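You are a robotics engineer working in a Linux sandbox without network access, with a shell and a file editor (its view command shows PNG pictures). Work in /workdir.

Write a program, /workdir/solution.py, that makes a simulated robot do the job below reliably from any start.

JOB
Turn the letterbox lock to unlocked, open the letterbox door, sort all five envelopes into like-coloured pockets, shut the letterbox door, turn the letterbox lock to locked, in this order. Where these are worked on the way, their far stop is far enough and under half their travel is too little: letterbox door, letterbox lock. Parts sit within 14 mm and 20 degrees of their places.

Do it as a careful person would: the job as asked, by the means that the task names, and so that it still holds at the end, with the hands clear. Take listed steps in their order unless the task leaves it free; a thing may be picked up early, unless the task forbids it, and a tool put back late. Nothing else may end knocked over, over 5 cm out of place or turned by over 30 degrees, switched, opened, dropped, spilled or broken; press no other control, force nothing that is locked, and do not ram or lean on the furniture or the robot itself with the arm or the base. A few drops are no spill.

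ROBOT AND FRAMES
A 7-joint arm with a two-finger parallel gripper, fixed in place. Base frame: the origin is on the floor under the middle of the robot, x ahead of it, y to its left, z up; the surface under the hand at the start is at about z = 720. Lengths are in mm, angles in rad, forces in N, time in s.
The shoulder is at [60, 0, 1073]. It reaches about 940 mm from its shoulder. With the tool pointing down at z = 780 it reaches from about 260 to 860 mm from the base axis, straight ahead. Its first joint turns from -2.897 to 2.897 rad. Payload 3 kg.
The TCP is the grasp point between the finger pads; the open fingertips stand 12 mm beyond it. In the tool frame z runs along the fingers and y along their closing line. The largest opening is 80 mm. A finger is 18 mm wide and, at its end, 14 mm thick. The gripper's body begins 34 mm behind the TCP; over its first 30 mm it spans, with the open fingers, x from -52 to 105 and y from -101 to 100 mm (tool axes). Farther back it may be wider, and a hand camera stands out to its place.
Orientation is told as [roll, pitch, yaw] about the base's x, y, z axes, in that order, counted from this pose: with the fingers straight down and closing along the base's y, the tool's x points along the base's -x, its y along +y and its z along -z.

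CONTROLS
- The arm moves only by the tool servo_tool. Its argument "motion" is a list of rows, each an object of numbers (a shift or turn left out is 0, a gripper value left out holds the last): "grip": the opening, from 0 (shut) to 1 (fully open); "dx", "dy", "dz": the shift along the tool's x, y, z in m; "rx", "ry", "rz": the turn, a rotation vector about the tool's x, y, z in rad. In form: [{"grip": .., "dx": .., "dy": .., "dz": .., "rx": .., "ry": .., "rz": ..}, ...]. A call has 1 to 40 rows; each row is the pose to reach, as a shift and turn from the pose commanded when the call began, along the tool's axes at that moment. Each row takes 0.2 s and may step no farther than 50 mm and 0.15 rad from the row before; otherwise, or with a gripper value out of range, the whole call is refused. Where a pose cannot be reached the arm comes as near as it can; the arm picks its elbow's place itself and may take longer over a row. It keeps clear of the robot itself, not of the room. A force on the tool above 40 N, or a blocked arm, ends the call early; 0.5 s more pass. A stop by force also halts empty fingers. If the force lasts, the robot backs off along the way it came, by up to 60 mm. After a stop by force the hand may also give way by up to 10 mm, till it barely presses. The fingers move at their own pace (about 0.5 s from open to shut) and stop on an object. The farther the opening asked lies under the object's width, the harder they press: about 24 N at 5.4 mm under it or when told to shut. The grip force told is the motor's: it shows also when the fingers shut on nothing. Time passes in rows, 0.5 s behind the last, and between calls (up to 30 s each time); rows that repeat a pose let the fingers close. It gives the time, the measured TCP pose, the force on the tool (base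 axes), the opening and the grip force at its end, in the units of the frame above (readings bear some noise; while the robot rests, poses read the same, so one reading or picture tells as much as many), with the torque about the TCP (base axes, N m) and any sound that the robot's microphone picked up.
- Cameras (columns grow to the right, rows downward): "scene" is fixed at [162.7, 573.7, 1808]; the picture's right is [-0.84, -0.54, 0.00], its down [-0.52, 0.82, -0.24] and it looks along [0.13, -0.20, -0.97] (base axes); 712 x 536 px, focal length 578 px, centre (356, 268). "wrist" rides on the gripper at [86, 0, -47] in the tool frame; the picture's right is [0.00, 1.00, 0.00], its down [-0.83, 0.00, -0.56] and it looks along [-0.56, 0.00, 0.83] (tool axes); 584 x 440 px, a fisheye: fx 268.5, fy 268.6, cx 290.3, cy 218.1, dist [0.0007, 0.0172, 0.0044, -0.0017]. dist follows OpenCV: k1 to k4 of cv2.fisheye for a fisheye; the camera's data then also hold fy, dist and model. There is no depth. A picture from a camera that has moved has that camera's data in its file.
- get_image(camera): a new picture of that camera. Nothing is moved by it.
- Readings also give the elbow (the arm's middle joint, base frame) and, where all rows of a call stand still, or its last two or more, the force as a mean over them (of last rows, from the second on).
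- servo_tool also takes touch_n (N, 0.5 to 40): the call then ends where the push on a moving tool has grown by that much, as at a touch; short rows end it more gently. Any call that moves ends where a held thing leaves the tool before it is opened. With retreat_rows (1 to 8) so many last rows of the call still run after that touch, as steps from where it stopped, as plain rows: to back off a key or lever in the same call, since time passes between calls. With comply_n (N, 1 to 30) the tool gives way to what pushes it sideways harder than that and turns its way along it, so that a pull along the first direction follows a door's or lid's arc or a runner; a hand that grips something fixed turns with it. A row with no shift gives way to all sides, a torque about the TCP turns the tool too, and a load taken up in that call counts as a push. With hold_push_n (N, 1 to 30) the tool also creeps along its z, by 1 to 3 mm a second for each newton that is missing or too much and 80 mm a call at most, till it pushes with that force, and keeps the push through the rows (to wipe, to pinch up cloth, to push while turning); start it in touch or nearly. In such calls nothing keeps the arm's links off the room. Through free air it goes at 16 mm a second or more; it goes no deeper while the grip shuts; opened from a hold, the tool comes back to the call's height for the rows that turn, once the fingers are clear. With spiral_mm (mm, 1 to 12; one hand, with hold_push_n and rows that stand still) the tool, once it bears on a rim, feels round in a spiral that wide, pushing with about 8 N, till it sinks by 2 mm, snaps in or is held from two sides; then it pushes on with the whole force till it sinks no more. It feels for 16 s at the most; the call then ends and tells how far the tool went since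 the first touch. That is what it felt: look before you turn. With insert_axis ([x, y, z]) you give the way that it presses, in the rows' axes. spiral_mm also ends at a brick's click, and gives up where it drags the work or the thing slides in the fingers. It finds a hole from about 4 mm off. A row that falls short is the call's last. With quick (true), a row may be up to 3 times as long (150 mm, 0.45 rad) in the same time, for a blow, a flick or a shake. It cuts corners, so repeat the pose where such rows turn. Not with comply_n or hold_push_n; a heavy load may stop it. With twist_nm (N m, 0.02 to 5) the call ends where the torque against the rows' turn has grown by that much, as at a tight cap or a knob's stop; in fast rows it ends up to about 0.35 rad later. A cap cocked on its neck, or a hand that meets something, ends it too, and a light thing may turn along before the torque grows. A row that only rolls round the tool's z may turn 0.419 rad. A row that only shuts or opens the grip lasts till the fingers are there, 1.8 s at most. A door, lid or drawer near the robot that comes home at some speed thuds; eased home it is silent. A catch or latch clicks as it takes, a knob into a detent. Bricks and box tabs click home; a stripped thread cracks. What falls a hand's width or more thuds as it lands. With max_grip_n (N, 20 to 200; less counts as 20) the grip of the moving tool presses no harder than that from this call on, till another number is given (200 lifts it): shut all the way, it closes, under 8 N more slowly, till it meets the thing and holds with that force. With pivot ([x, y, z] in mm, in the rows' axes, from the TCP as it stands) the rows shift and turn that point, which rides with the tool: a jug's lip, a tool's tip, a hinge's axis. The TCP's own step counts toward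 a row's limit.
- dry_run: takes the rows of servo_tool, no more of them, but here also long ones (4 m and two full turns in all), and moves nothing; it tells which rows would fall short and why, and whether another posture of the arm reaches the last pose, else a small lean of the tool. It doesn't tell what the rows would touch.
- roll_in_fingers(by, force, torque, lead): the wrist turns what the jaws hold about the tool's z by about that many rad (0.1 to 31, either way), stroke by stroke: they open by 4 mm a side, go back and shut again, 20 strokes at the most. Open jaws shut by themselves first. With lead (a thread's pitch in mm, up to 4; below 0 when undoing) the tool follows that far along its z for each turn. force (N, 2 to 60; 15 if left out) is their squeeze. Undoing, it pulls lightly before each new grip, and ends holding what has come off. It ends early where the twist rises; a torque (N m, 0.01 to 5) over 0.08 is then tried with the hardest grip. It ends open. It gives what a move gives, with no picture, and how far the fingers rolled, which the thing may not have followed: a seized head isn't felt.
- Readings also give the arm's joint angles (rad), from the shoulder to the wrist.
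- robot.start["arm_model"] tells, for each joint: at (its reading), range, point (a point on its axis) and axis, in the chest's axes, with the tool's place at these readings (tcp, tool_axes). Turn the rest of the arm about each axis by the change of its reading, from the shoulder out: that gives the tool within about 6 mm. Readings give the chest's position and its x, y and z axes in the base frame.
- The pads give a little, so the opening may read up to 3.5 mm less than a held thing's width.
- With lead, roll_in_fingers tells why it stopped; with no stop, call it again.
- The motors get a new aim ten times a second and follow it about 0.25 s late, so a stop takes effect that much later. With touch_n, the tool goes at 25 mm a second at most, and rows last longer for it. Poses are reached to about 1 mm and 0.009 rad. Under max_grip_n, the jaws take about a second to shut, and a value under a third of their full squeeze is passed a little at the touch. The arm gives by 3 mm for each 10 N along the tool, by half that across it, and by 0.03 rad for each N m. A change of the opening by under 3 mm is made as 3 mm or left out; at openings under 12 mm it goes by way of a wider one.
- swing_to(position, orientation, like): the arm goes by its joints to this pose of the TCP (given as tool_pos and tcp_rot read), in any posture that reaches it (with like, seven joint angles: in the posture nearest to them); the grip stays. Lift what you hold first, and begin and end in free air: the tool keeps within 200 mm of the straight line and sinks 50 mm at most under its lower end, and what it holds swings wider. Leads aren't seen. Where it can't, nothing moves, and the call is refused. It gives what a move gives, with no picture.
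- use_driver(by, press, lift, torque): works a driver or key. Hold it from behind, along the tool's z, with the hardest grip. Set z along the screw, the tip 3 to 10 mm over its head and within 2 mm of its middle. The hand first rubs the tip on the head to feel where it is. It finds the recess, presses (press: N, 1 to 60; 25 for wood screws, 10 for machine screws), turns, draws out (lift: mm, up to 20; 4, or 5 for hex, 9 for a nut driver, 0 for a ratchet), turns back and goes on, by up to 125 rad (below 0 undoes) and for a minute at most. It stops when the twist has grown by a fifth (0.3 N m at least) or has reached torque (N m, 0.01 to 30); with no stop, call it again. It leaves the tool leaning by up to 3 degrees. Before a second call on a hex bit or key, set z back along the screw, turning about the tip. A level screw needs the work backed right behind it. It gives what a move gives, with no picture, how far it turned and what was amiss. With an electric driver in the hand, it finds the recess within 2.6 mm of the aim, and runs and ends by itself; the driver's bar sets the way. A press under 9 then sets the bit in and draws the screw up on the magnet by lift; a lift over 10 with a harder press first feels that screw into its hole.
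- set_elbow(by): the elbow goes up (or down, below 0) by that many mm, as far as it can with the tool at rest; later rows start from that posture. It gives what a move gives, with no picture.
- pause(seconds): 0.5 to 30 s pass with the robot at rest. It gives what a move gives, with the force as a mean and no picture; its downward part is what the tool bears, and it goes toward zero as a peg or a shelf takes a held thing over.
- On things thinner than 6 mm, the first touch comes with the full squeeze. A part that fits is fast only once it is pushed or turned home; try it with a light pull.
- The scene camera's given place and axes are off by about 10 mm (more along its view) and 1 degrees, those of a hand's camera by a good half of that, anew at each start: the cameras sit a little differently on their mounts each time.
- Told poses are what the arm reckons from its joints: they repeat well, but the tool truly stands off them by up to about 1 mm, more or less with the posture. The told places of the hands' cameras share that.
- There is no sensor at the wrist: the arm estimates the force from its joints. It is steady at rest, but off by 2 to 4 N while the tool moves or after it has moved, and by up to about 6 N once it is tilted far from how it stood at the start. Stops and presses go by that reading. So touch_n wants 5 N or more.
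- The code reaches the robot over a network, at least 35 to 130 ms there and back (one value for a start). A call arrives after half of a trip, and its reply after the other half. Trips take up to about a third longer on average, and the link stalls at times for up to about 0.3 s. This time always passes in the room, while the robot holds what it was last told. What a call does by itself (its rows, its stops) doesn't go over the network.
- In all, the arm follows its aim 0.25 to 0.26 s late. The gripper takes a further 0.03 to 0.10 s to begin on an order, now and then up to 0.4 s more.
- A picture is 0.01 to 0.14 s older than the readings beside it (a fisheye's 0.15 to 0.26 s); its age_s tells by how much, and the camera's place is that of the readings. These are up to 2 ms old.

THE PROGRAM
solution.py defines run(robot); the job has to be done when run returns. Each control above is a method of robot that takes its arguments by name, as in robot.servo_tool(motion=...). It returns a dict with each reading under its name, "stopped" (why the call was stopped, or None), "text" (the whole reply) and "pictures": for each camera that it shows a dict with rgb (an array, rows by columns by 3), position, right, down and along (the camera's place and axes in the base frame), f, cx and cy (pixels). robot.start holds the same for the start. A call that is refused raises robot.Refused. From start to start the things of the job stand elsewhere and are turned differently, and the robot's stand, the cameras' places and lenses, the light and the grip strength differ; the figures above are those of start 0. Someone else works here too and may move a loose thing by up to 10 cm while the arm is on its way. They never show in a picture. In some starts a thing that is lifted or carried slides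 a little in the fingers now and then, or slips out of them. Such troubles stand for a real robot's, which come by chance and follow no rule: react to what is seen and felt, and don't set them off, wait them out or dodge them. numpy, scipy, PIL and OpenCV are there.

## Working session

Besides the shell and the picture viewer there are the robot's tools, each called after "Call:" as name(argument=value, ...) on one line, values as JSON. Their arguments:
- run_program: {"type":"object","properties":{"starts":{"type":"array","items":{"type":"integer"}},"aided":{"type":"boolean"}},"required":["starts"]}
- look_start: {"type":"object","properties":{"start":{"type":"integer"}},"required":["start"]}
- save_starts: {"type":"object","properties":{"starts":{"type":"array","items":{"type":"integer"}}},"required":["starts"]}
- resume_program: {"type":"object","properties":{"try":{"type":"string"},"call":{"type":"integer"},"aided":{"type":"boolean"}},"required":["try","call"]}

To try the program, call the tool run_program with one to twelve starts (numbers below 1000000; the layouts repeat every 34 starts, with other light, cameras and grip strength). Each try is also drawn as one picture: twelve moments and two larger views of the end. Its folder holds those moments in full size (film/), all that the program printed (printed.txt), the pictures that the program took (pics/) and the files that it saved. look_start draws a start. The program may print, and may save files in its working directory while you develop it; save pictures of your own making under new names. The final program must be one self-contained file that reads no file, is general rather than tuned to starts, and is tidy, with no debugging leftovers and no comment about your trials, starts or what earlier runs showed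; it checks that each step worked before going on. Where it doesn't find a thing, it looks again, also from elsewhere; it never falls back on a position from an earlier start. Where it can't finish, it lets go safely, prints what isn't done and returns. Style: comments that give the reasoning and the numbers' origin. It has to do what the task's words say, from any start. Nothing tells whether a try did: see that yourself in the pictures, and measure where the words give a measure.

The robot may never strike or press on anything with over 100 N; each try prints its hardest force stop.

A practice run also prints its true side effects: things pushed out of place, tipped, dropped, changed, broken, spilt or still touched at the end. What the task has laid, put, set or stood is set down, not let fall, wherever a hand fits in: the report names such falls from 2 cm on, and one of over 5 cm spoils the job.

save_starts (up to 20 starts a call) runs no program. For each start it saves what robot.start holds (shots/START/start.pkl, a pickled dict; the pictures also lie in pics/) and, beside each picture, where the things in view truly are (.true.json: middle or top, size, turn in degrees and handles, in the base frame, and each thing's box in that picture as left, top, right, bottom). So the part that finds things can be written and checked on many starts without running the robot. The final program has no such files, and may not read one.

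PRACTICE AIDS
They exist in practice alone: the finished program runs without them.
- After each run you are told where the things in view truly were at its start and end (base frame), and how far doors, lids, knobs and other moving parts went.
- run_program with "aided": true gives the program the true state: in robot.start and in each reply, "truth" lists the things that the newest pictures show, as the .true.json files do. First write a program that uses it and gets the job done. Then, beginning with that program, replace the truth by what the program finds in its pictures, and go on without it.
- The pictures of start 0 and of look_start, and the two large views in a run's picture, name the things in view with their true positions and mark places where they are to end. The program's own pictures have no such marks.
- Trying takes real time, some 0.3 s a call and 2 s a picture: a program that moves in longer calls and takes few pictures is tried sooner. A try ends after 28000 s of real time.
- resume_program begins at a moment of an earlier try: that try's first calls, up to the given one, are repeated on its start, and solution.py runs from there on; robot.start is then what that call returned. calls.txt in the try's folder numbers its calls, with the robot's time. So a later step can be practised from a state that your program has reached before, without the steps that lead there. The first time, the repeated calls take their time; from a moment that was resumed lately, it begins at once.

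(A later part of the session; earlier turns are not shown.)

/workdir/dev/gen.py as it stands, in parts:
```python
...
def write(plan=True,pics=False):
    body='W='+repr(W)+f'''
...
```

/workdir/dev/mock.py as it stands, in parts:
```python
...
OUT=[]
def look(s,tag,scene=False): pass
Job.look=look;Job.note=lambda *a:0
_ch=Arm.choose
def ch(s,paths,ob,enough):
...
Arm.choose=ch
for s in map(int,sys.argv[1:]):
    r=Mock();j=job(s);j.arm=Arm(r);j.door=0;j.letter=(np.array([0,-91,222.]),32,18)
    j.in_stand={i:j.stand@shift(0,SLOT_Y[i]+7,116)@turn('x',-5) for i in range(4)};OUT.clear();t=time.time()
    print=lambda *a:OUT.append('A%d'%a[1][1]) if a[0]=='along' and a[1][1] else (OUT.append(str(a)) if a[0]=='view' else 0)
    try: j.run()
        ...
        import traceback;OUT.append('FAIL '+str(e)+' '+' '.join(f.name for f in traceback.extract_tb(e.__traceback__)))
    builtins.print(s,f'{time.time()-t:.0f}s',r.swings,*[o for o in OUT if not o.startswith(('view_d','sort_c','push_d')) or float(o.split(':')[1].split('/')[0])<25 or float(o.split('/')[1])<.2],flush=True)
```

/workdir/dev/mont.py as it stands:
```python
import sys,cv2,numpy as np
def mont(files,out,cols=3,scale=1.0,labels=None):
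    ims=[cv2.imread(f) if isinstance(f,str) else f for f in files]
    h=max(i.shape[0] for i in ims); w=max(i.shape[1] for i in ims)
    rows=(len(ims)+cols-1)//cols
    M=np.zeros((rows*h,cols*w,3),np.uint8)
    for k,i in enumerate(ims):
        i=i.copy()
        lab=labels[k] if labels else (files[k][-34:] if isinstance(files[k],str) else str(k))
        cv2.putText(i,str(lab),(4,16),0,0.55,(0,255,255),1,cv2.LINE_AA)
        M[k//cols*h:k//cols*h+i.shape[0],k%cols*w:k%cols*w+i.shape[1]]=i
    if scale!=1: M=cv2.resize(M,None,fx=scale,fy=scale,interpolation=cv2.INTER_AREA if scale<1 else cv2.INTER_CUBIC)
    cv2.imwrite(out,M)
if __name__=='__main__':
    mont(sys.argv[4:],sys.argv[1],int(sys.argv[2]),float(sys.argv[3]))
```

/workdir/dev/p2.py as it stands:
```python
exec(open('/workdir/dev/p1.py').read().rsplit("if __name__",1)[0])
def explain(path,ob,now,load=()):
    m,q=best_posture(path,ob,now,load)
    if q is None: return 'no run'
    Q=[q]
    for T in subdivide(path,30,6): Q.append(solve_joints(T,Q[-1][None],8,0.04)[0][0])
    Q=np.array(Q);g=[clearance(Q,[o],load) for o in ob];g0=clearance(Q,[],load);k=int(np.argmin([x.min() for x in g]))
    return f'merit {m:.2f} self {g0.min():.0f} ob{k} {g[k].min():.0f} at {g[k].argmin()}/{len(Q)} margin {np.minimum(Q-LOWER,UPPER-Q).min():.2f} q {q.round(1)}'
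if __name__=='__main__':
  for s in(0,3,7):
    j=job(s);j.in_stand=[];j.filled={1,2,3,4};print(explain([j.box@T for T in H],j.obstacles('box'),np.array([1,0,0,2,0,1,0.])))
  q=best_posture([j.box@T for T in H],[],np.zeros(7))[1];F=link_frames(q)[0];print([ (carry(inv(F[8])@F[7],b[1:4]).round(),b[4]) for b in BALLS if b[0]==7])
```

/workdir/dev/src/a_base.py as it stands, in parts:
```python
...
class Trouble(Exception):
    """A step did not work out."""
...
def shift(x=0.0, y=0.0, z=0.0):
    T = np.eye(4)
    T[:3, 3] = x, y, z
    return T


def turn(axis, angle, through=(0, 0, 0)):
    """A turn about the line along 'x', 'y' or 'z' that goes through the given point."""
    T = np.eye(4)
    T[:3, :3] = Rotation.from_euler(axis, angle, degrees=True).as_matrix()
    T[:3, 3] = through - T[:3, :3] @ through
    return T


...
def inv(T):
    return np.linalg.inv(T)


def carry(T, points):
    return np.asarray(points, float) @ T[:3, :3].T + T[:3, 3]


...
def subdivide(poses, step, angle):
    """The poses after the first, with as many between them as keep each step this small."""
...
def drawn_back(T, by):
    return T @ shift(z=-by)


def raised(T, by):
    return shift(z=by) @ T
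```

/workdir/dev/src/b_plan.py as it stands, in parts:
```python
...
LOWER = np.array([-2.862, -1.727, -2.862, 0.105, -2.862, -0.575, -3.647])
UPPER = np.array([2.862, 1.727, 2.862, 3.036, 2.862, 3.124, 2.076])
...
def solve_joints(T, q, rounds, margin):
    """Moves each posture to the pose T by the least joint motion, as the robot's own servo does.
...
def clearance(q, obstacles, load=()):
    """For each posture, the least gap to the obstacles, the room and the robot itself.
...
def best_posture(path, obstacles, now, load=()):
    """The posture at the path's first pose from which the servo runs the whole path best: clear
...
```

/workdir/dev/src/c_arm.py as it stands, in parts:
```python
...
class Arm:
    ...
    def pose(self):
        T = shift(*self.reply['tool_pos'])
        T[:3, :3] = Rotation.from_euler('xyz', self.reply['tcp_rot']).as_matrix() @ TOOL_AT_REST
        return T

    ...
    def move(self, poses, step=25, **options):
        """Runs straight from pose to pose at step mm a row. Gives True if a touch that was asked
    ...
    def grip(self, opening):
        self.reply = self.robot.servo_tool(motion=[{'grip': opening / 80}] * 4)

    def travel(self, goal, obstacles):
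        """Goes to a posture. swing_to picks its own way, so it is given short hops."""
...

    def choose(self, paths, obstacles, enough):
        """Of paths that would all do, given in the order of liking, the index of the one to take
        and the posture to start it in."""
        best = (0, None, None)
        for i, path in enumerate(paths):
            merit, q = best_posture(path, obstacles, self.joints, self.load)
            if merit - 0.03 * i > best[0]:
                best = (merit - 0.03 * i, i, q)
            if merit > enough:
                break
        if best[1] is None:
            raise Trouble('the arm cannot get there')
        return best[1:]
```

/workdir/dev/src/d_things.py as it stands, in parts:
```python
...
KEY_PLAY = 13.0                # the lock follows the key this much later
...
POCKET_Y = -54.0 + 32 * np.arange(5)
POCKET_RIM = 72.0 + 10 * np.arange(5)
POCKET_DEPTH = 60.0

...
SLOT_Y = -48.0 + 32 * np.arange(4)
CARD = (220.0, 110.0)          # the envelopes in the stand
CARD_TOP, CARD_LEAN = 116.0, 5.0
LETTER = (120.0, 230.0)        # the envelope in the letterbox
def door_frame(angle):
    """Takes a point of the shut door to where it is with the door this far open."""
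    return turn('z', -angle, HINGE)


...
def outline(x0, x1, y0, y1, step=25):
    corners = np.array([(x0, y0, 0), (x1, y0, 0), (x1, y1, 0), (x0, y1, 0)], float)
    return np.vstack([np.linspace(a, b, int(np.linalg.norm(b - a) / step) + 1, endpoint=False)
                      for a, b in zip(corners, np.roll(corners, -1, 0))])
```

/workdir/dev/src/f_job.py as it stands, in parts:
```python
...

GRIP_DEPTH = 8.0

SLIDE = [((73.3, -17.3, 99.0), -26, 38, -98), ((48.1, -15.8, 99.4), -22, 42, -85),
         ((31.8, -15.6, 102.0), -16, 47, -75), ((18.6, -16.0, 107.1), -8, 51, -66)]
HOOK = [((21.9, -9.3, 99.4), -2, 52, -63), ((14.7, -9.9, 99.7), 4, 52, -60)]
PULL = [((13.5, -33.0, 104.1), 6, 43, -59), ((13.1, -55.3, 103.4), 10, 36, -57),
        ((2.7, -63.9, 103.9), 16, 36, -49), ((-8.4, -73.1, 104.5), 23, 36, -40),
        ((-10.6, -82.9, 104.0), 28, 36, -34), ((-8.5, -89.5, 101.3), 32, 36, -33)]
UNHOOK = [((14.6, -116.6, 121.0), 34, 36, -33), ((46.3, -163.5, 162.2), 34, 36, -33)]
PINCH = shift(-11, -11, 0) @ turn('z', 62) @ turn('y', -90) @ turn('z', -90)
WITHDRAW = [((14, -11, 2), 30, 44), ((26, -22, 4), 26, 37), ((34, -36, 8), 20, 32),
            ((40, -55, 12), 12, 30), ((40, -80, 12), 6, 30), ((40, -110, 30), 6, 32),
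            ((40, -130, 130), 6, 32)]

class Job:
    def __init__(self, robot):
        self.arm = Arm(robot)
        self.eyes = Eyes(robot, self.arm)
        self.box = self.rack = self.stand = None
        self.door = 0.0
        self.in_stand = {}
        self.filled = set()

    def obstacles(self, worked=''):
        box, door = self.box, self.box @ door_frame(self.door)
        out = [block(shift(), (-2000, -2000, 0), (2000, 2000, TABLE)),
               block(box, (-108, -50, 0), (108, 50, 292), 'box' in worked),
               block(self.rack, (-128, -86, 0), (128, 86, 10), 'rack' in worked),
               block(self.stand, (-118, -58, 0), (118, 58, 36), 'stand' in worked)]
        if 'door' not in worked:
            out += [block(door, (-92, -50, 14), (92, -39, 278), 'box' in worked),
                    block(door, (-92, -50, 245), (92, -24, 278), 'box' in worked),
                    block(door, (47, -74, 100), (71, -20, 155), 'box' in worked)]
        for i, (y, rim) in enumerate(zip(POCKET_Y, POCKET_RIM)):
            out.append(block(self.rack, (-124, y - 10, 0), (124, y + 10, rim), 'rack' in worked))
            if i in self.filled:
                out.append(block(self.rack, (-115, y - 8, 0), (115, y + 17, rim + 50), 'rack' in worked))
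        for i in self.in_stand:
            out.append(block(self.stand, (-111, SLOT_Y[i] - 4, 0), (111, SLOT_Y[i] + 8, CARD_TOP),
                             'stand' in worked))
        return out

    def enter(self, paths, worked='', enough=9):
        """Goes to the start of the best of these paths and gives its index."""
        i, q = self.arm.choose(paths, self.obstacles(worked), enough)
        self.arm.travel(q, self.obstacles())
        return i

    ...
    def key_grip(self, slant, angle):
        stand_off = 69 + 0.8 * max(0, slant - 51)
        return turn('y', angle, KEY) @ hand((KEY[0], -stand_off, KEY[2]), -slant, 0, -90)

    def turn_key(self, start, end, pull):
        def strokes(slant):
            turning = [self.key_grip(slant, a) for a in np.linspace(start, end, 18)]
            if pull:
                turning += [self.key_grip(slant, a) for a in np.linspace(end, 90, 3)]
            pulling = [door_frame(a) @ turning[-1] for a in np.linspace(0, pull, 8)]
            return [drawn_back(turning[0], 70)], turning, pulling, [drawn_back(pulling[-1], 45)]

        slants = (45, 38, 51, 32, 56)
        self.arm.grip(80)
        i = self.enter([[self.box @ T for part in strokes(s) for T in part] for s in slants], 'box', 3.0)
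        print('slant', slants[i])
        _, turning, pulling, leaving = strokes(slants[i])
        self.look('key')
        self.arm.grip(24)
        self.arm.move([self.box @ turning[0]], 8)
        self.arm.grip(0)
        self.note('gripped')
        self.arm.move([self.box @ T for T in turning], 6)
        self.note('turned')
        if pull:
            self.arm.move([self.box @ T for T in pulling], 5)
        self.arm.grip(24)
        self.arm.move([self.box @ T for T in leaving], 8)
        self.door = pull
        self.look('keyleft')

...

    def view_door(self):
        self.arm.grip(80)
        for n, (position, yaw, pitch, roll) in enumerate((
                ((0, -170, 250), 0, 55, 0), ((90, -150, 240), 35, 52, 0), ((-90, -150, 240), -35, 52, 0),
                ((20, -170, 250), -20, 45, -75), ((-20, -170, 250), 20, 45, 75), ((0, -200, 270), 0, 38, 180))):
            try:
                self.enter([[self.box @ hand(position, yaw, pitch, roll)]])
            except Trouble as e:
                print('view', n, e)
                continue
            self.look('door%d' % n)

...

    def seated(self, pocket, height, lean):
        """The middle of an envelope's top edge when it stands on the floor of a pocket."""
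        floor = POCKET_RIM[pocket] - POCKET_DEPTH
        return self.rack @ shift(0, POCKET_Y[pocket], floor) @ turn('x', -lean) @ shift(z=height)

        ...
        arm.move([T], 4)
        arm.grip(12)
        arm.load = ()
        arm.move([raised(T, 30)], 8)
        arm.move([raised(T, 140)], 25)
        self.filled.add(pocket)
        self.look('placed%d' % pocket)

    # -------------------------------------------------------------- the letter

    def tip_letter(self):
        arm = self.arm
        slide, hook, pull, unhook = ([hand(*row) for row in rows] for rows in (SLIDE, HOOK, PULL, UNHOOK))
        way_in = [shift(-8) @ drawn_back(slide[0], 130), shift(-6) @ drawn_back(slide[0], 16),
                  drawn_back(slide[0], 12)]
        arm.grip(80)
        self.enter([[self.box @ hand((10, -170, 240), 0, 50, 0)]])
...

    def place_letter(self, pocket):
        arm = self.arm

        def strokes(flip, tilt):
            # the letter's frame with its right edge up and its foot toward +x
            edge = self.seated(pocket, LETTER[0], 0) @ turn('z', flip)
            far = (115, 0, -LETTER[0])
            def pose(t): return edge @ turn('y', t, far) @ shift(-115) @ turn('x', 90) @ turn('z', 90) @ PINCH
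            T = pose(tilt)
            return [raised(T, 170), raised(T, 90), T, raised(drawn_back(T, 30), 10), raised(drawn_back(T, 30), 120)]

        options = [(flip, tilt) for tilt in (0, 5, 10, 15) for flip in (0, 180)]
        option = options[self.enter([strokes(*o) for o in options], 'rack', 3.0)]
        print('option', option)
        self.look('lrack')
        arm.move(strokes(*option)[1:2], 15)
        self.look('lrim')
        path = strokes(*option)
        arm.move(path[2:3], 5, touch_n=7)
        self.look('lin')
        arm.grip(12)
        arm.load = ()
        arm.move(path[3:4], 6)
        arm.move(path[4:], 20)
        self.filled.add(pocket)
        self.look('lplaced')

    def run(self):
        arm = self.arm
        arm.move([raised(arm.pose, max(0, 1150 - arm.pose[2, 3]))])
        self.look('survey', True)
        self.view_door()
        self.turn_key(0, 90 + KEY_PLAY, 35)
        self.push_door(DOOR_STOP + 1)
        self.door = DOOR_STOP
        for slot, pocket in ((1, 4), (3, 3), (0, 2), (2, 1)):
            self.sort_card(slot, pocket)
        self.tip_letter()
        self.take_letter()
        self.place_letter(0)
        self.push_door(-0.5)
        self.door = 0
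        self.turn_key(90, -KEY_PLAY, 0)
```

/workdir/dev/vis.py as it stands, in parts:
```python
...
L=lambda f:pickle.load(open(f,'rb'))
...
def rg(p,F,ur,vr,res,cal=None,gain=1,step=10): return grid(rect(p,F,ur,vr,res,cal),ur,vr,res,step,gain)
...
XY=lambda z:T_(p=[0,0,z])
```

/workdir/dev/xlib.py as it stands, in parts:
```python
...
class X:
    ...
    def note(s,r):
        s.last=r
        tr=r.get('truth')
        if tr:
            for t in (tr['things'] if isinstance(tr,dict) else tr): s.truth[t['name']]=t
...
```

```bash
cd /workdir/dev; python - <<'EOF'
import re
s=open('src/f_job.py').read()
a=s.index("    def turn_key(");b=s.index("    def view_door(")
s=s[:a]+'''    def turn_key(self, start, end):
        def stroke(slant, start, stop):
            turning = [self.key_grip(slant, a) for a in np.linspace(start, stop, 18)]
            return [self.box @ T for T in [drawn_back(turning[0], 70)] + turning + [drawn_back(turning[-1], 45)]]

        while start != end:
            stops = (end, 45) if abs(end - start) > 80 else (end,)
            options = [(slant, start, stop) for stop in stops for slant in SLANTS]
            self.arm.grip(80)
            option = options[self.enter([stroke(*o) for o in options], 'box', 3.3)]
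            print('key', option)
            self.look('key')
            self.work_key(stroke(*option))
            start = option[2]
            self.look('keyleft')

    def work_key(self, path):
        self.arm.grip(24)
        self.arm.move(path[1:2], 8)
        self.arm.grip(0)
        self.note('gripped')
        self.arm.move(path[2:-1], 5)
        self.note('turned')
        self.arm.grip(24)
        self.arm.move(path[-1:], 8)

    def pull_door(self):
        def stroke(slant):
            arc = [door_frame(a) @ self.key_grip(slant, 90) for a in np.linspace(self.door, AJAR, 8)]
            return [self.box @ T for T in [drawn_back(arc[0], 70)] + arc + [drawn_back(arc[-1], 45)]]

        self.arm.grip(80)
        slant = SLANTS[self.enter([stroke(s) for s in SLANTS], 'box', 3.3)]
        self.look('pull')
        self.work_key(stroke(slant))
        self.door = AJAR
        self.look('pulled')

    def push_door(self, target):
        opening = target > self.door
        # The finger's edge that touches the door, and how far behind the door it comes down.
        edge, side, lead = ((70, -36, 256), -27, -9) if opening else ((70, -50, 278), -59, 9)

        def stroke(flip, tilt):
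            def at(angle):
                return (door_frame(angle) @ turn('x', -tilt * np.clip((angle - 20) / 70, 0, 1), edge)
                        @ shift(70, side, 268) @ turn('z', 90 + flip) @ turn('x', 180))

            arc = [at(a) for a in np.linspace(self.door + lead, target, 24)]
            off = at(target + lead / 2)
            return [self.box @ T for T in [drawn_back(arc[0], 70)] + arc + [off, drawn_back(off, 70)]]

        options = [(flip, tilt) for tilt in (0, 10, 20) for flip in (0, 180)]
        self.arm.grip(0)
        option = options[self.enter([stroke(*o) for o in options], 'box door', 3.6)]
        print('push', option)
        path = stroke(*option)
        self.arm.move(path[1:2], 12)
        self.arm.move(path[2:-4], 8)
        self.arm.move(path[-4:-1], 3)
        self.arm.move(path[-1:], 20)
        self.door = target
        self.look('pushed')

'''+s[b:]
a=s.index("    def seated(");b=s.index("    # -------------------------------------------------------------- the letter")
s=s[:a]+'''    def way_into(self, pocket, size, held, flip, lean):
        """Tool poses that put an envelope into a pocket, one lower corner before the other."""
        length, height = size

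        def at(forward, sunk, dip):
            foot = shift(0, POCKET_Y[pocket] - max(sunk, 0) * np.tan(np.radians(lean)) / 2, POCKET_RIM[pocket] - sunk)
            foot = foot @ shift(y=max(-sunk - 30, 0) * np.tan(np.radians(lean)))
            return (self.rack @ foot @ turn('x', -lean) @ turn('z', flip) @ shift(forward)
                    @ turn('y', dip, (-length / 2, 0, 0)) @ shift(z=height) @ held)

        ahead = min((POCKET_LENGTH - length) / 2, 9)
        down = at(0, POCKET_DEPTH + 3, 0)
        return [at(-10, -110, 6), at(-10, -36, 6), at(-10, -9, 6), at(ahead, -9, 6), at(ahead, 8, 6),
                at(0, 18, 0), down, drawn_back(down, 110)]

    def ways_into(self, pocket):
        leans = (-12,) if self.filled.get(pocket + 1, 0) < 0 else (5, 9, 12, -12)
        return [(flip, lean) for lean in leans for flip in (0, 180)]

    def place(self, pocket, size, held):
        arm = self.arm
        options = self.ways_into(pocket)
        option = options[self.enter([self.way_into(pocket, size, held, *o) for o in options], 'rack', 3.3)]
        print('place', option)
        self.look('rack%d' % pocket)
        path = self.way_into(pocket, size, held, *option)
        arm.move(path[1:2], 15)
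        self.look('rim%d' % pocket)
        if arm.move(path[2:6], 4, touch_n=7):
            print('EARLY TOUCH')
        touched = arm.move(path[6:7], 4, touch_n=7)
        print('touched', touched, (arm.pose[:3, 3] - path[6][:3, 3]).round(1), arm.reply['wrist_force'])
        self.note('in')
        arm.grip(10)
        arm.load = ()
        arm.move([drawn_back(arm.aim, 30)], 8)
        arm.move(path[7:], 25)
        self.filled[pocket] = option[1]
        self.look('placed%d' % pocket)

    def sort_card(self, slot, pocket):
        arm = self.arm

        def taking(flip, along):
            T = self.in_stand[slot] @ turn('z', flip) @ edge_grip(along, GRIP_DEPTH, 0)
            return [drawn_back(T, 140), T, drawn_back(T, 150)]

        best = (0, None)
        for along in (0, -45, 45, -85, 85):
            held = edge_grip(along, GRIP_DEPTH, 0)
            merit = min(arm.choose([taking(0, along), taking(180, along)], self.obstacles('stand'), 3.6)[0],
                        arm.choose([self.way_into(pocket, CARD, held, *o) for o in self.ways_into(pocket)],
                                   self.obstacles('rack'), 3.6)[0]) - abs(along) / 200
            if merit > best[0]:
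                best = (merit, along)
            if merit > 3.0:
                break
        if best[1] is None:
            raise Trouble('out of reach')
        along = best[1]
        held = edge_grip(along, GRIP_DEPTH, 0)
        print('along', best)
        arm.grip(14)
        flip = 180 * self.enter([taking(0, along), taking(180, along)], 'stand')
        self.look('stand%d' % slot)
        path = taking(flip, along)
        arm.move([drawn_back(path[1], 30)], 20)
        if arm.move(path[1:2], 5, touch_n=8):
            print('TOUCH at pick')
        arm.grip(0)
        self.note('gripped')
        arm.move([drawn_back(path[1], 40)], 8)
        arm.move(path[2:], 20)
        del self.in_stand[slot]
        arm.load = envelope_outline(CARD, held)
        self.look('lifted%d' % slot)
        self.place(pocket, CARD, held)

'''+s[b:]
a=s.index("    def place_letter(");b=s.index("    def run(")
s=s[:a]+'''    def steepen_grip(self, pocket):
        arm = self.arm
        size = LETTER[::-1]

        def held(tilt):
            return edge_grip(-104, 11, tilt)

        def stroke(yaw, tilt):
            edge = self.stand @ turn('z', yaw) @ shift(-80, 0, STAND_TOP + size[1] + 3)
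            turning = [edge @ held(t) for t in np.linspace(62, tilt, 8)]
            return [raised(turning[0], 90)] + turning + [raised(turning[-1], 90)]

        load, arm.load = arm.load, ()
        tilts = (20, 0, 35)
        merits = [arm.choose([self.way_into(pocket, size, held(t), *o) for o in self.ways_into(pocket)],
                             self.obstacles('rack'), 3.6)[0] for t in tilts]
        tilt = tilts[np.argmax(merits)]
        yaws = (0, 180, 30, 150, -30, -150, 60, 120, -60, -120)
        _, i, q = arm.choose([stroke(yaw, tilt) for yaw in yaws], self.obstacles(), 3.6)
        if q is None:
            raise Trouble('out of reach')
        print('steepen', yaws[i], tilt)
        arm.load = load
        arm.travel(q, self.obstacles())
        path = stroke(yaws[i], tilt)
        self.look('presteep')
        arm.move([raised(path[1], 25)], 15)
        arm.move(path[1:2], 5)
        self.note('down')
        arm.move(path[2:-1], 5)
        self.note('pivoted')
        arm.move(path[-1:], 12)
        arm.load = envelope_outline(size, held(tilt))
        self.look('steep')
        self.place(pocket, size, held(tilt))

'''+s[b:]
s=s.replace('''        self.turn_key(0, 90 + KEY_PLAY, 35)
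''','''        self.turn_key(0, 90 + KEY_PLAY)
        self.pull_door()
''').replace("self.place_letter(0)","self.steepen_grip(0)").replace("self.turn_key(90, -KEY_PLAY, 0)","self.turn_key(90, -KEY_PLAY)")
s=s.replace("self.filled = set()","self.filled = {}").replace('''        i, q = self.arm.choose(paths, self.obstacles(worked), enough)
''','''        _, i, q = self.arm.choose(paths, self.obstacles(worked), enough)
        if q is None:
            raise Trouble('out of reach')
''').replace("GRIP_DEPTH = 8.0\n",'''GRIP_DEPTH = 8.0
SLANTS = (45, 51, 38, 56, 32)
AJAR = 30.0


def edge_grip(along, depth, tilt):
    return shift(along, 0, -depth) @ turn('y', -tilt) @ turn('x', 180)


def envelope_outline(size, held):
    return carry(inv(held) @ turn('x', 90), outline(-size[0] / 2, size[0] / 2, -size[1], 0))

''').replace("(-115, y - 8, 0), (115, y + 17, rim + 50)","(-115, y - 17, 0), (115, y + 17, rim + 60)")
open('src/f_job.py','w').write(s)
s=open('src/d_things.py').read()
s=s.replace("POCKET_DEPTH = 60.0","POCKET_LENGTH, POCKET_DEPTH = 244.0, 60.0").replace("CARD = (220","STAND_TOP = 36.0\nCARD = (220")
open('src/d_things.py','w').write(s)
s=open('src/c_arm.py').read()
a=s.index("    def choose(")
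s=s[:a]+'''    def choose(self, paths, obstacles, enough):
        """Of paths that would all do, given in the order of liking, the best one's merit and
        index and the posture to start it in (None if the arm can run none of them)."""
        best = (0, None, None)
        for i, path in enumerate(paths):
            merit, q = best_posture(path, obstacles, self.joints, self.load)
            if merit - 0.03 * i > best[0]:
                best = (merit - 0.03 * i, i, q)
            if merit > enough:
                break
        return best

'''
open('src/c_arm.py','w').write(s)
s=open('mock.py').read()
a=s.index("_ch=Arm.choose");b=s.index("for s in map(int")
s=s[:a]+'''_en=Job.enter
def en(s,paths,worked='',enough=9):
    i=_en(s,paths,worked,enough);path=paths[i];Q=[s.arm.joints]
    for T in subdivide(path,30,6): Q.append(solve_joints(T,Q[-1][None],8,0.04)[0][0])
    Q=np.array(Q);OUT.append(f'{sys._getframe(1).f_code.co_name[:6]}{i}:{clearance(Q,s.obstacles(worked),s.arm.load).min():.0f}/{np.minimum(Q-LOWER,UPPER-Q).min():.2f}');return i
Job.enter=en
'''+s[b:]
s=s.replace("j.door=0;","j.door=0;j.filled={};").replace("if a[0]=='view' else 0","if a[0] in('view','steepen') else 0").replace("('view_d','sort_c','push_d')","('view_d','sort_c','push_d0','push_d1','place0','place1','pull_d','tip_le')")
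open('mock.py','w').write(s)
EOF
export OMP_NUM_THREADS=1; (python mock.py $(seq 0 2 33) > o1.txt 2>&1 &  python mock.py $(seq 1 2 33) > o2.txt 2>&1; wait); cat o1.txt o2.txt | sort -n
```

```text
0 11s 123 turn_k0:38/0.10 pull_d3:43/0.16 place6:39/0.40 A-45 sort_c0:15/0.56 sort_c0:15/0.44 place0:15/0.43 tip_le0:16/0.23 take_l0:90/0.57 ('steepen', 0, 35) place0:5/0.43 turn_k1:18/0.43
1 8s 62 turn_k0:38/0.43 pull_d0:92/0.11 place7:40/0.67 A45 A45 place1:17/0.73 A85 FAIL out of reach <module> run sort_card place en enter
2 9s 107 turn_k0:27/0.23 place6:25/0.73 sort_c0:17/0.77 place0:15/0.83 take_l0:96/0.72 ('steepen', 180, 35) place0:5/0.69 turn_k0:18/0.43
3 10s 98 turn_k0:38/0.43 pull_d0:56/0.08 sort_c1:10/0.80 sort_c1:10/0.74 place0:15/0.55 tip_le0:17/0.04 take_l0:50/0.37 ('steepen', 180, 20) place0:5/0.85 turn_k0:20/0.40
4 13s 109 turn_k0:38/0.32 pull_d0:40/0.08 A-85 place6:22/0.45 place0:15/0.43 tip_le0:18/0.39 take_l0:96/0.83 ('steepen', 0, 35) place0:5/0.52 push_d2:81/0.67 turn_k5:41/0.32 turn_k0:20/0.38
5 8s 89 turn_k0:38/0.37 pull_d0:39/0.19 place6:31/0.89 place0:15/1.04 tip_le0:12/0.40 take_l0:96/0.76 ('steepen', 0, 35) place0:5/0.62 push_d2:93/0.88 turn_k0:20/0.33
6 11s 85 ('view', 2, Trouble('out of reach')) turn_k7:38/0.40 turn_k0:25/0.38 pull_d0:41/0.11 push_d2:109/0.92 place7:20/0.69 place0:15/0.96 tip_le0:15/0.45 take_l0:96/0.92 ('steepen', 0, 20) place0:5/0.91 push_d4:63/0.74 turn_k5:41/0.30 turn_k2:22/0.38
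7 5s 52 view_d0:16/0.15 turn_k0:38/0.19 pull_d3:36/0.07 FAIL out of reach <module> run sort_card
8 5s 80 turn_k0:38/0.42 pull_d0:30/0.18 place0:15/1.10 tip_le0:29/0.04 FAIL out of reach <module> run take_letter en enter
9 9s 95 turn_k0:38/0.40 place4:14/0.41 take_l0:96/0.52 ('steepen', 180, 20) FAIL out of reach <module> run steepen_grip place en enter
10 11s 117 turn_k3:27/0.43 pull_d1:23/0.33 place0:15/0.96 take_l0:69/0.43 ('steepen', 180, 35) place1:5/0.62 turn_k5:46/0.34 turn_k0:20/0.37
11 11s 111 turn_k0:38/0.30 A-45 sort_c0:16/0.64 sort_c0:14/0.56 place0:15/1.08 take_l0:68/0.43 ('steepen', 180, 0) place0:5/0.83 turn_k5:76/0.34 turn_k0:20/0.37
12 14s 117 turn_k0:38/0.31 place7:33/0.93 A-45 sort_c1:21/0.92 A85 place1:15/0.88 tip_le0:29/0.13 take_l0:45/0.40 ('steepen', 180, 35) place0:5/0.38 turn_k5:89/0.29 turn_k0:20/0.53
13 10s 100 turn_k0:38/0.33 place0:22/0.38 sort_c1:11/0.77 place0:15/0.41 tip_le0:25/0.08 take_l0:46/0.36 ('steepen', 180, 35) place0:5/0.56 turn_k5:89/0.33 turn_k0:20/0.58
14 10s 109 turn_k3:34/0.44 place0:15/0.93 tip_le0:29/0.19 take_l0:96/0.44 ('steepen', 180, 35) place1:5/0.65 turn_k5:82/0.24 turn_k0:20/0.27
15 9s 111 turn_k0:38/0.40 pull_d0:61/0.08 place0:15/0.96 tip_le0:29/0.15 take_l0:48/0.37 ('steepen', 0, 35) place1:5/0.55 turn_k5:83/0.47 turn_k0:20/0.41
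16 8s 106 turn_k0:38/0.46 place1:24/1.10 sort_c0:13/0.67 place0:20/0.45 place0:23/0.32 place0:15/0.37 tip_le0:12/0.26 take_l0:87/0.53 ('steepen', 180, 35) place0:5/0.62 turn_k0:20/0.49
17 9s 86 turn_k0:38/0.34 pull_d0:41/0.11 place6:45/0.89 place0:15/1.02 tip_le0:24/0.30 take_l0:96/0.75 ('steepen', 0, 0) place0:5/1.02 push_d2:108/0.93 turn_k0:20/0.36
18 5s 42 turn_k3:5/0.40 pull_d3:7/0.48 FAIL out of reach <module> run sort_card place en enter
19 11s 80 turn_k0:38/0.30 A-85 place6:7/0.70 place0:18/0.76 place0:15/0.94 take_l0:96/0.79 ('steepen', 0, 0) place0:5/1.00 push_d2:103/0.91 turn_k0:20/0.39
20 9s 102 turn_k0:38/0.25 A-45 sort_c0:12/0.68 sort_c0:15/0.60 place0:15/1.06 take_l0:96/0.62 ('steepen', 0, 35) place1:5/0.52 turn_k1:18/0.49
21 10s 106 turn_k0:29/0.41 pull_d0:35/0.09 place0:15/0.80 place0:15/0.66 tip_le0:14/0.23 take_l0:63/0.46 ('steepen', 180, 35) place0:5/0.67 turn_k3:12/0.59
22 9s 117 turn_k0:38/0.38 place1:21/1.04 A-45 sort_c0:14/0.79 place1:15/0.81 tip_le0:24/0.22 take_l0:62/0.54 ('steepen', 180, 35) place0:5/0.41 turn_k3:16/0.50
23 9s 79 turn_k0:38/0.39 pull_d0:58/0.10 place0:19/0.74 place0:9/0.67 take_l0:96/0.66 ('steepen', 180, 0) FAIL out of reach <module> run steepen_grip place en enter
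24 9s 89 turn_k0:38/0.27 pull_d0:74/0.06 place6:45/0.94 place0:15/1.02 tip_le0:29/0.19 take_l0:95/0.58 ('steepen', 180, 35) place1:5/0.63 turn_k3:16/0.39
25 10s 120 turn_k0:38/0.40 sort_c0:16/0.83 place0:15/0.91 tip_le0:11/0.23 take_l0:79/0.53 ('steepen', 180, 20) place1:5/0.79 turn_k3:16/0.53
26 12s 84 turn_k0:38/0.34 pull_d0:41/0.17 A-45 sort_c1:24/0.92 A-45 place0:15/0.58 tip_le0:19/0.41 take_l0:96/0.84 ('steepen', 0, 0) place5:5/0.64 push_d2:79/0.69 turn_k5:42/0.52 turn_k0:20/0.40
27 7s 94 turn_k0:38/0.37 pull_d0:34/0.12 sort_c1:6/0.76 sort_c1:20/0.66 place0:15/0.38 tip_le0:17/0.40 take_l0:96/0.78 ('steepen', 0, 35) place0:5/0.60 push_d2:94/0.86 turn_k0:20/0.33
28 10s 73 turn_k0:38/0.39 pull_d0:61/0.08 place0:15/0.82 tip_le0:29/0.04 take_l0:70/0.12 ('steepen', 180, 0) FAIL no free way for the arm <module> run steepen_grip travel find_route
29 8s 106 turn_k0:24/0.38 pull_d0:37/0.08 place7:8/0.75 place0:16/0.70 place0:15/0.81 tip_le0:15/0.36 take_l0:96/0.75 ('steepen', 180, 35) place0:5/0.74 push_d2:100/0.88 turn_k0:20/0.35
30 8s 88 turn_k0:38/0.35 pull_d0:80/0.09 place6:27/0.82 place0:15/1.04 take_l0:96/0.59 ('steepen', 0, 0) place0:5/0.98 turn_k0:20/0.38
31 3s 38 turn_k1:38/0.32 FAIL out of reach <module> run sort_card place en enter
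32 9s 92 turn_k0:38/0.34 place0:15/1.01 tip_le0:10/0.30 take_l0:96/0.62 ('steepen', 180, 0) place0:5/0.80 turn_k0:20/0.41
33 9s 88 turn_k0:38/0.39 place0:15/0.53 tip_le0:29/0.08 take_l0:44/0.31 ('steepen', 0, 0) place1:5/0.74 turn_k0:20/0.38
```

```bash
cd /workdir/dev; python - <<'EOF'
s=open('mock.py').read()
s=s.replace("for s in map(int,sys.argv[1:]):",'''LAST=[]
_ch=Arm.choose
def ch(s,paths,ob,enough):
    LAST.append((paths,ob,s.joints,s.load));return _ch(s,paths,ob,enough)
Arm.choose=ch
import os
for s in map(int,sys.argv[1:]):''').replace("    builtins.print(s,",'''    if os.environ.get('X') and OUT[-1].startswith('FAIL'):
        for paths,ob,now,load in LAST[-int(os.environ['X']):]:
            for p in paths: builtins.print('   ',p[0][:3,3].round(),explain(p,ob,now,load))
            builtins.print()
    builtins.print(s,''')
open('mock.py','w').write(s)
EOF
export OMP_NUM_THREADS=1; (X=1 python mock.py 1 8 9 18  > o1.txt 2>&1 &  X=2 python mock.py 7 23 31 28 > o2.txt 2>&1; wait); cat o1.txt o2.txt | cut -c1-150
```

```text
    [701. 613. 991.] no run
    [654. 450. 991.] merit -6.77 self 1 ob0 1 at 13/14 margin 0.78 q [ 0.6  0.8  0.1  1.1  0.2  1.3 -0.7]

1 8s 62 turn_k0:38/0.43 pull_d0:92/0.11 place7:40/0.67 A45 A45 place1:17/0.73 A85 FAIL out of reach <module> run sort_card place en enter
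    [214. 427. 983.] merit -15.32 self -7 ob0 -7 at 14/19 margin 0.18 q [-0.7  1.   1.7  2.8 -2.3  0.7  0.4]

8 5s 80 turn_k0:38/0.42 pull_d0:30/0.18 place0:15/1.10 tip_le0:29/0.04 FAIL out of reach <module> run take_letter en enter
    [ 770.  427. 1009.] no run
    [ 667.  605. 1009.] no run
    [ 759.  420. 1008.] merit -29.64 self -21 ob0 -21 at 10/15 margin 0.33 q [ 0.8  1.  -0.7  0.8  0.8  1.4  1.3]
    [ 656.  598. 1008.] no run
    [ 750.  415. 1007.] merit -22.05 self -14 ob0 -14 at 10/15 margin 0.53 q [0.4 0.8 0.1 1.1 0.2 1.1 1.4]
    [ 647.  593. 1007.] no run
    [ 818.  455. 1007.] no run
    [ 715.  633. 1007.] no run

9 9s 95 turn_k0:38/0.40 place4:14/0.41 take_l0:96/0.52 ('steepen', 180, 20) FAIL out of reach <module> run steepen_grip place en enter
    [ 726.  447. 1032.] no run
    [ 726.  448. 1032.] no run
    [ 735.  440. 1031.] no run
    [ 735.  440. 1031.] no run
    [ 743.  435. 1030.] no run
    [ 743.  435. 1030.] no run
    [ 686.  478. 1030.] merit -12.69 self -5 ob0 -5 at 4/14 margin 0.69 q [ 0.6  0.8  0.2  1.1 -0.3  1.2 -0.1]
    [ 686.  478. 1030.] no run

18 5s 42 turn_k3:5/0.40 pull_d3:7/0.48 FAIL out of reach <module> run sort_card place en enter
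    [501. 198. 967.] merit -45.28 self 128 ob12 -38 at 5/11 margin 0.60 q [ 0.6 -0.  -0.1  2.3 -0.   0.9 -1.8]
    [401. 336. 967.] merit -36.25 self 125 ob12 -29 at 5/11 margin 0.37 q [ 0.8 -0.  -0.1  2.4  0.   0.9  1.7]

    [ 466.  387. 1013.] merit -36.93 self 128 ob1 -29 at 6/15 margin 0.41 q [ 1.7  0.1 -1.   2.2 -0.   0.8  1.7]
    [ 574.  257. 1013.] merit 4.22 self 139 ob15 53 at 10/15 margin 0.86 q [ 0.5  0.1 -0.   2.1  0.2  0.9 -1.9]
    [ 457.  380. 1012.] merit -35.87 self 95 ob1 -28 at 6/15 margin 0.55 q [ 2.3  0.3 -1.6  2.3  0.3  0.7  1.5]
    [ 566.  250. 1012.] merit 4.21 self 137 ob15 44 at 10/15 margin 0.77 q [ 0.5  0.1 -0.1  2.2  0.2  0.8 -2. ]
    [ 451.  374. 1011.] merit -35.04 self 41 ob1 -27 at 6/14 margin 0.50 q [ 2.4  0.6 -1.6  2.3  0.7  0.8  1.2]
    [ 559.  244. 1011.] merit 4.14 self 136 ob15 37 at 10/15 margin 0.71 q [ 0.6  0.  -0.1  2.3  0.2  0.7 -2. ]
    [ 502.  418. 1011.] merit -41.81 self 116 ob1 -34 at 5/15 margin 0.44 q [ 1.1  0.4 -0.3  1.7  0.   1.3  1.6]
    [ 611.  288. 1011.] merit 4.22 self 126 ob15 90 at 9/14 margin 1.18 q [ 0.4  0.4  0.1  1.6  0.   1.3 -1.8]

7 6s 52 view_d0:16/0.15 turn_k0:38/0.19 pull_d3:36/0.07 FAIL out of reach <module> run sort_card
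    [263. 468. 958.] merit 3.22 self 96 ob5 9 at 4/21 margin 0.68 q [ 1.   0.5  0.5  1.9 -0.9  1.8 -0.5]
    [527. 212. 958.] merit 4.21 self 117 ob15 88 at 17/21 margin 0.68 q [-0.4  0.5  0.6  1.9  0.6  1.5  0.7]
    [216. 385. 958.] merit 4.25 self 60 ob0 60 at 13/21 margin 0.47 q [ 0.1  0.5  1.6  2.5 -1.4  1.8 -0.5]
    [446. 163. 958.] merit 4.12 self 98 ob0 98 at 16/21 margin 0.36 q [-0.3  0.   0.3  2.5  1.1  1.3  0.6]
    [344. 517. 958.] merit -66.01 self 79 ob5 -58 at 3/21 margin 0.71 q [ 1.1  0.9  0.2  1.1 -0.7  2.1 -0.5]
    [574. 296. 958.] merit 3.04 self 92 ob15 7 at 7/21 margin 0.62 q [-0.1  1.   0.6  1.2  0.2  2.   0.8]
    [218. 289. 958.] no run
    [350. 162. 958.] no run
    [439. 519. 958.] no run
    [572. 391. 958.] no run

    [ 744.  567. 1009.] no run
    [ 549.  503. 1009.] merit -18.68 self -11 ob0 -11 at 5/15 margin 0.90 q [ 0.4  0.6  0.6  1.4 -0.2  1.2 -2.6]
    [ 748.  554. 1008.] no run
    [ 553.  491. 1008.] merit -16.63 self -9 ob0 -9 at 5/15 margin 0.90 q [ 0.2  0.6  0.6  1.5 -0.2  1.2 -2.6]
    [ 751.  545. 1007.] no run
    [ 556.  481. 1007.] merit -15.13 self -7 ob0 -7 at 6/15 margin 0.91 q [ 0.2  0.6  0.7  1.5 -0.1  1.1 -2.6]
    [ 727.  619. 1007.] no run
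    [ 532.  556. 1007.] merit -31.22 self -20 ob1 -23 at 14/15 margin 0.78 q [ 0.8  0.9  0.1  0.9 -0.2  1.6 -2.5]

23 11s 79 turn_k0:38/0.39 pull_d0:58/0.10 place0:19/0.74 place0:9/0.67 take_l0:96/0.66 ('steepen', 180, 0) FAIL out of reach <module> run steepen_grip
    [487. 353. 967.] merit 4.39 self 128 ob9 64 at 5/11 margin 0.87 q [ 0.2  0.2  0.6  2.1 -0.1  1.  -1.6]
    [487. 353. 967.] merit 4.19 self 131 ob9 64 at 5/11 margin 0.53 q [ 0.5  0.2  0.2  2.1 -0.1  1.   1.5]

    [ 700.  546. 1032.] no run
    [ 700.  547. 1032.] no run
    [ 712.  544. 1031.] no run
    [ 712.  544. 1031.] no run
    [ 720.  541. 1030.] no run
    [ 720.  542. 1030.] no run
    [ 651.  559. 1030.] merit -29.59 self -21 ob0 -21 at 4/15 margin 0.52 q [ 0.8  0.9 -0.   0.9 -0.1  1.2 -0.5]
    [ 651.  559. 1030.] no run

31 3s 38 turn_k1:38/0.32 FAIL out of reach <module> run sort_card place en enter
    [ 784.  337. 1009.] no run
    [ 622.  464. 1009.] merit -72.58 self 81 ob1 -65 at 10/15 margin 0.62 q [ 0.   0.9  1.1  1.5 -1.3  1.4 -1.1]
    [ 776.  327. 1008.] no run
    [ 614.  454. 1008.] merit -70.63 self 92 ob1 -63 at 10/15 margin 0.90 q [ 0.9  0.5 -0.1  1.6 -0.6  0.9 -1.3]
    [ 770.  319. 1007.] no run
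    [ 608.  446. 1007.] merit -64.33 self 99 ob1 -57 at 13/14 margin 0.90 q [ 0.3  0.5  0.5  1.7 -0.9  0.9 -1.1]
    [ 818.  381. 1007.] no run
    [ 657.  508. 1007.] no run

    [392. 351. 958.] merit -70.47 self 99 ob5 -63 at 3/21 margin 0.59 q [ 0.6  0.4  0.5  2.  -0.9  1.7 -0.5]
    [559.  23. 958.] merit 4.13 self 122 ob3 116 at 11/21 margin 0.64 q [-1.1  0.6  0.9  2.   0.4  1.5  0.9]
    [321. 287. 958.] merit 4.00 self 36 ob0 36 at 13/21 margin 0.38 q [-0.4  0.5  1.7  2.6 -1.4  1.8 -0.5]
    [466.   3. 958.] merit 3.95 self 93 ob0 93 at 17/21 margin 0.33 q [-0.9  0.   0.5  2.5  1.   1.3  0.6]
    [485. 371. 958.] merit -84.66 self 84 ob1 -77 at 4/21 margin 0.79 q [ 0.7  0.8  0.4  1.3 -0.7  2.1 -0.4]
    [630.  87. 958.] merit 4.10 self 97 ob15 65 at 17/21 margin 0.60 q [-0.6  1.   0.8  1.2  0.1  1.9  0.8]
    [292. 197. 958.] no run
    [375.  33. 958.] no run
    [576. 341. 958.] no run
    [659. 178. 958.] no run

28 12s 73 turn_k0:38/0.39 pull_d0:61/0.08 place0:15/0.82 tip_le0:29/0.04 take_l0:70/0.12 ('steepen', 180, 0) FAIL no free way for the arm <module> run
```

```bash
cd /workdir/dev; cat > u1.py <<'EOF'
exec(open('/workdir/dev/vis.py').read())
ims=[]
for s in map(int,sys.argv[1:]):
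    p=L(f'/workdir/shots/{s}/start.pkl')['pictures']['scene']
    ims.append(rg(p,XY(720),(-100,1250),(-500,1100),2.6,step=50))
mont(ims,'/workdir/dev/m1.png',3,1,labels=sys.argv[1:])
EOF
sed -i '1i import sys' u1.py; python u1.py 9 23 31 33 7 28
```

```text
(no output)
```

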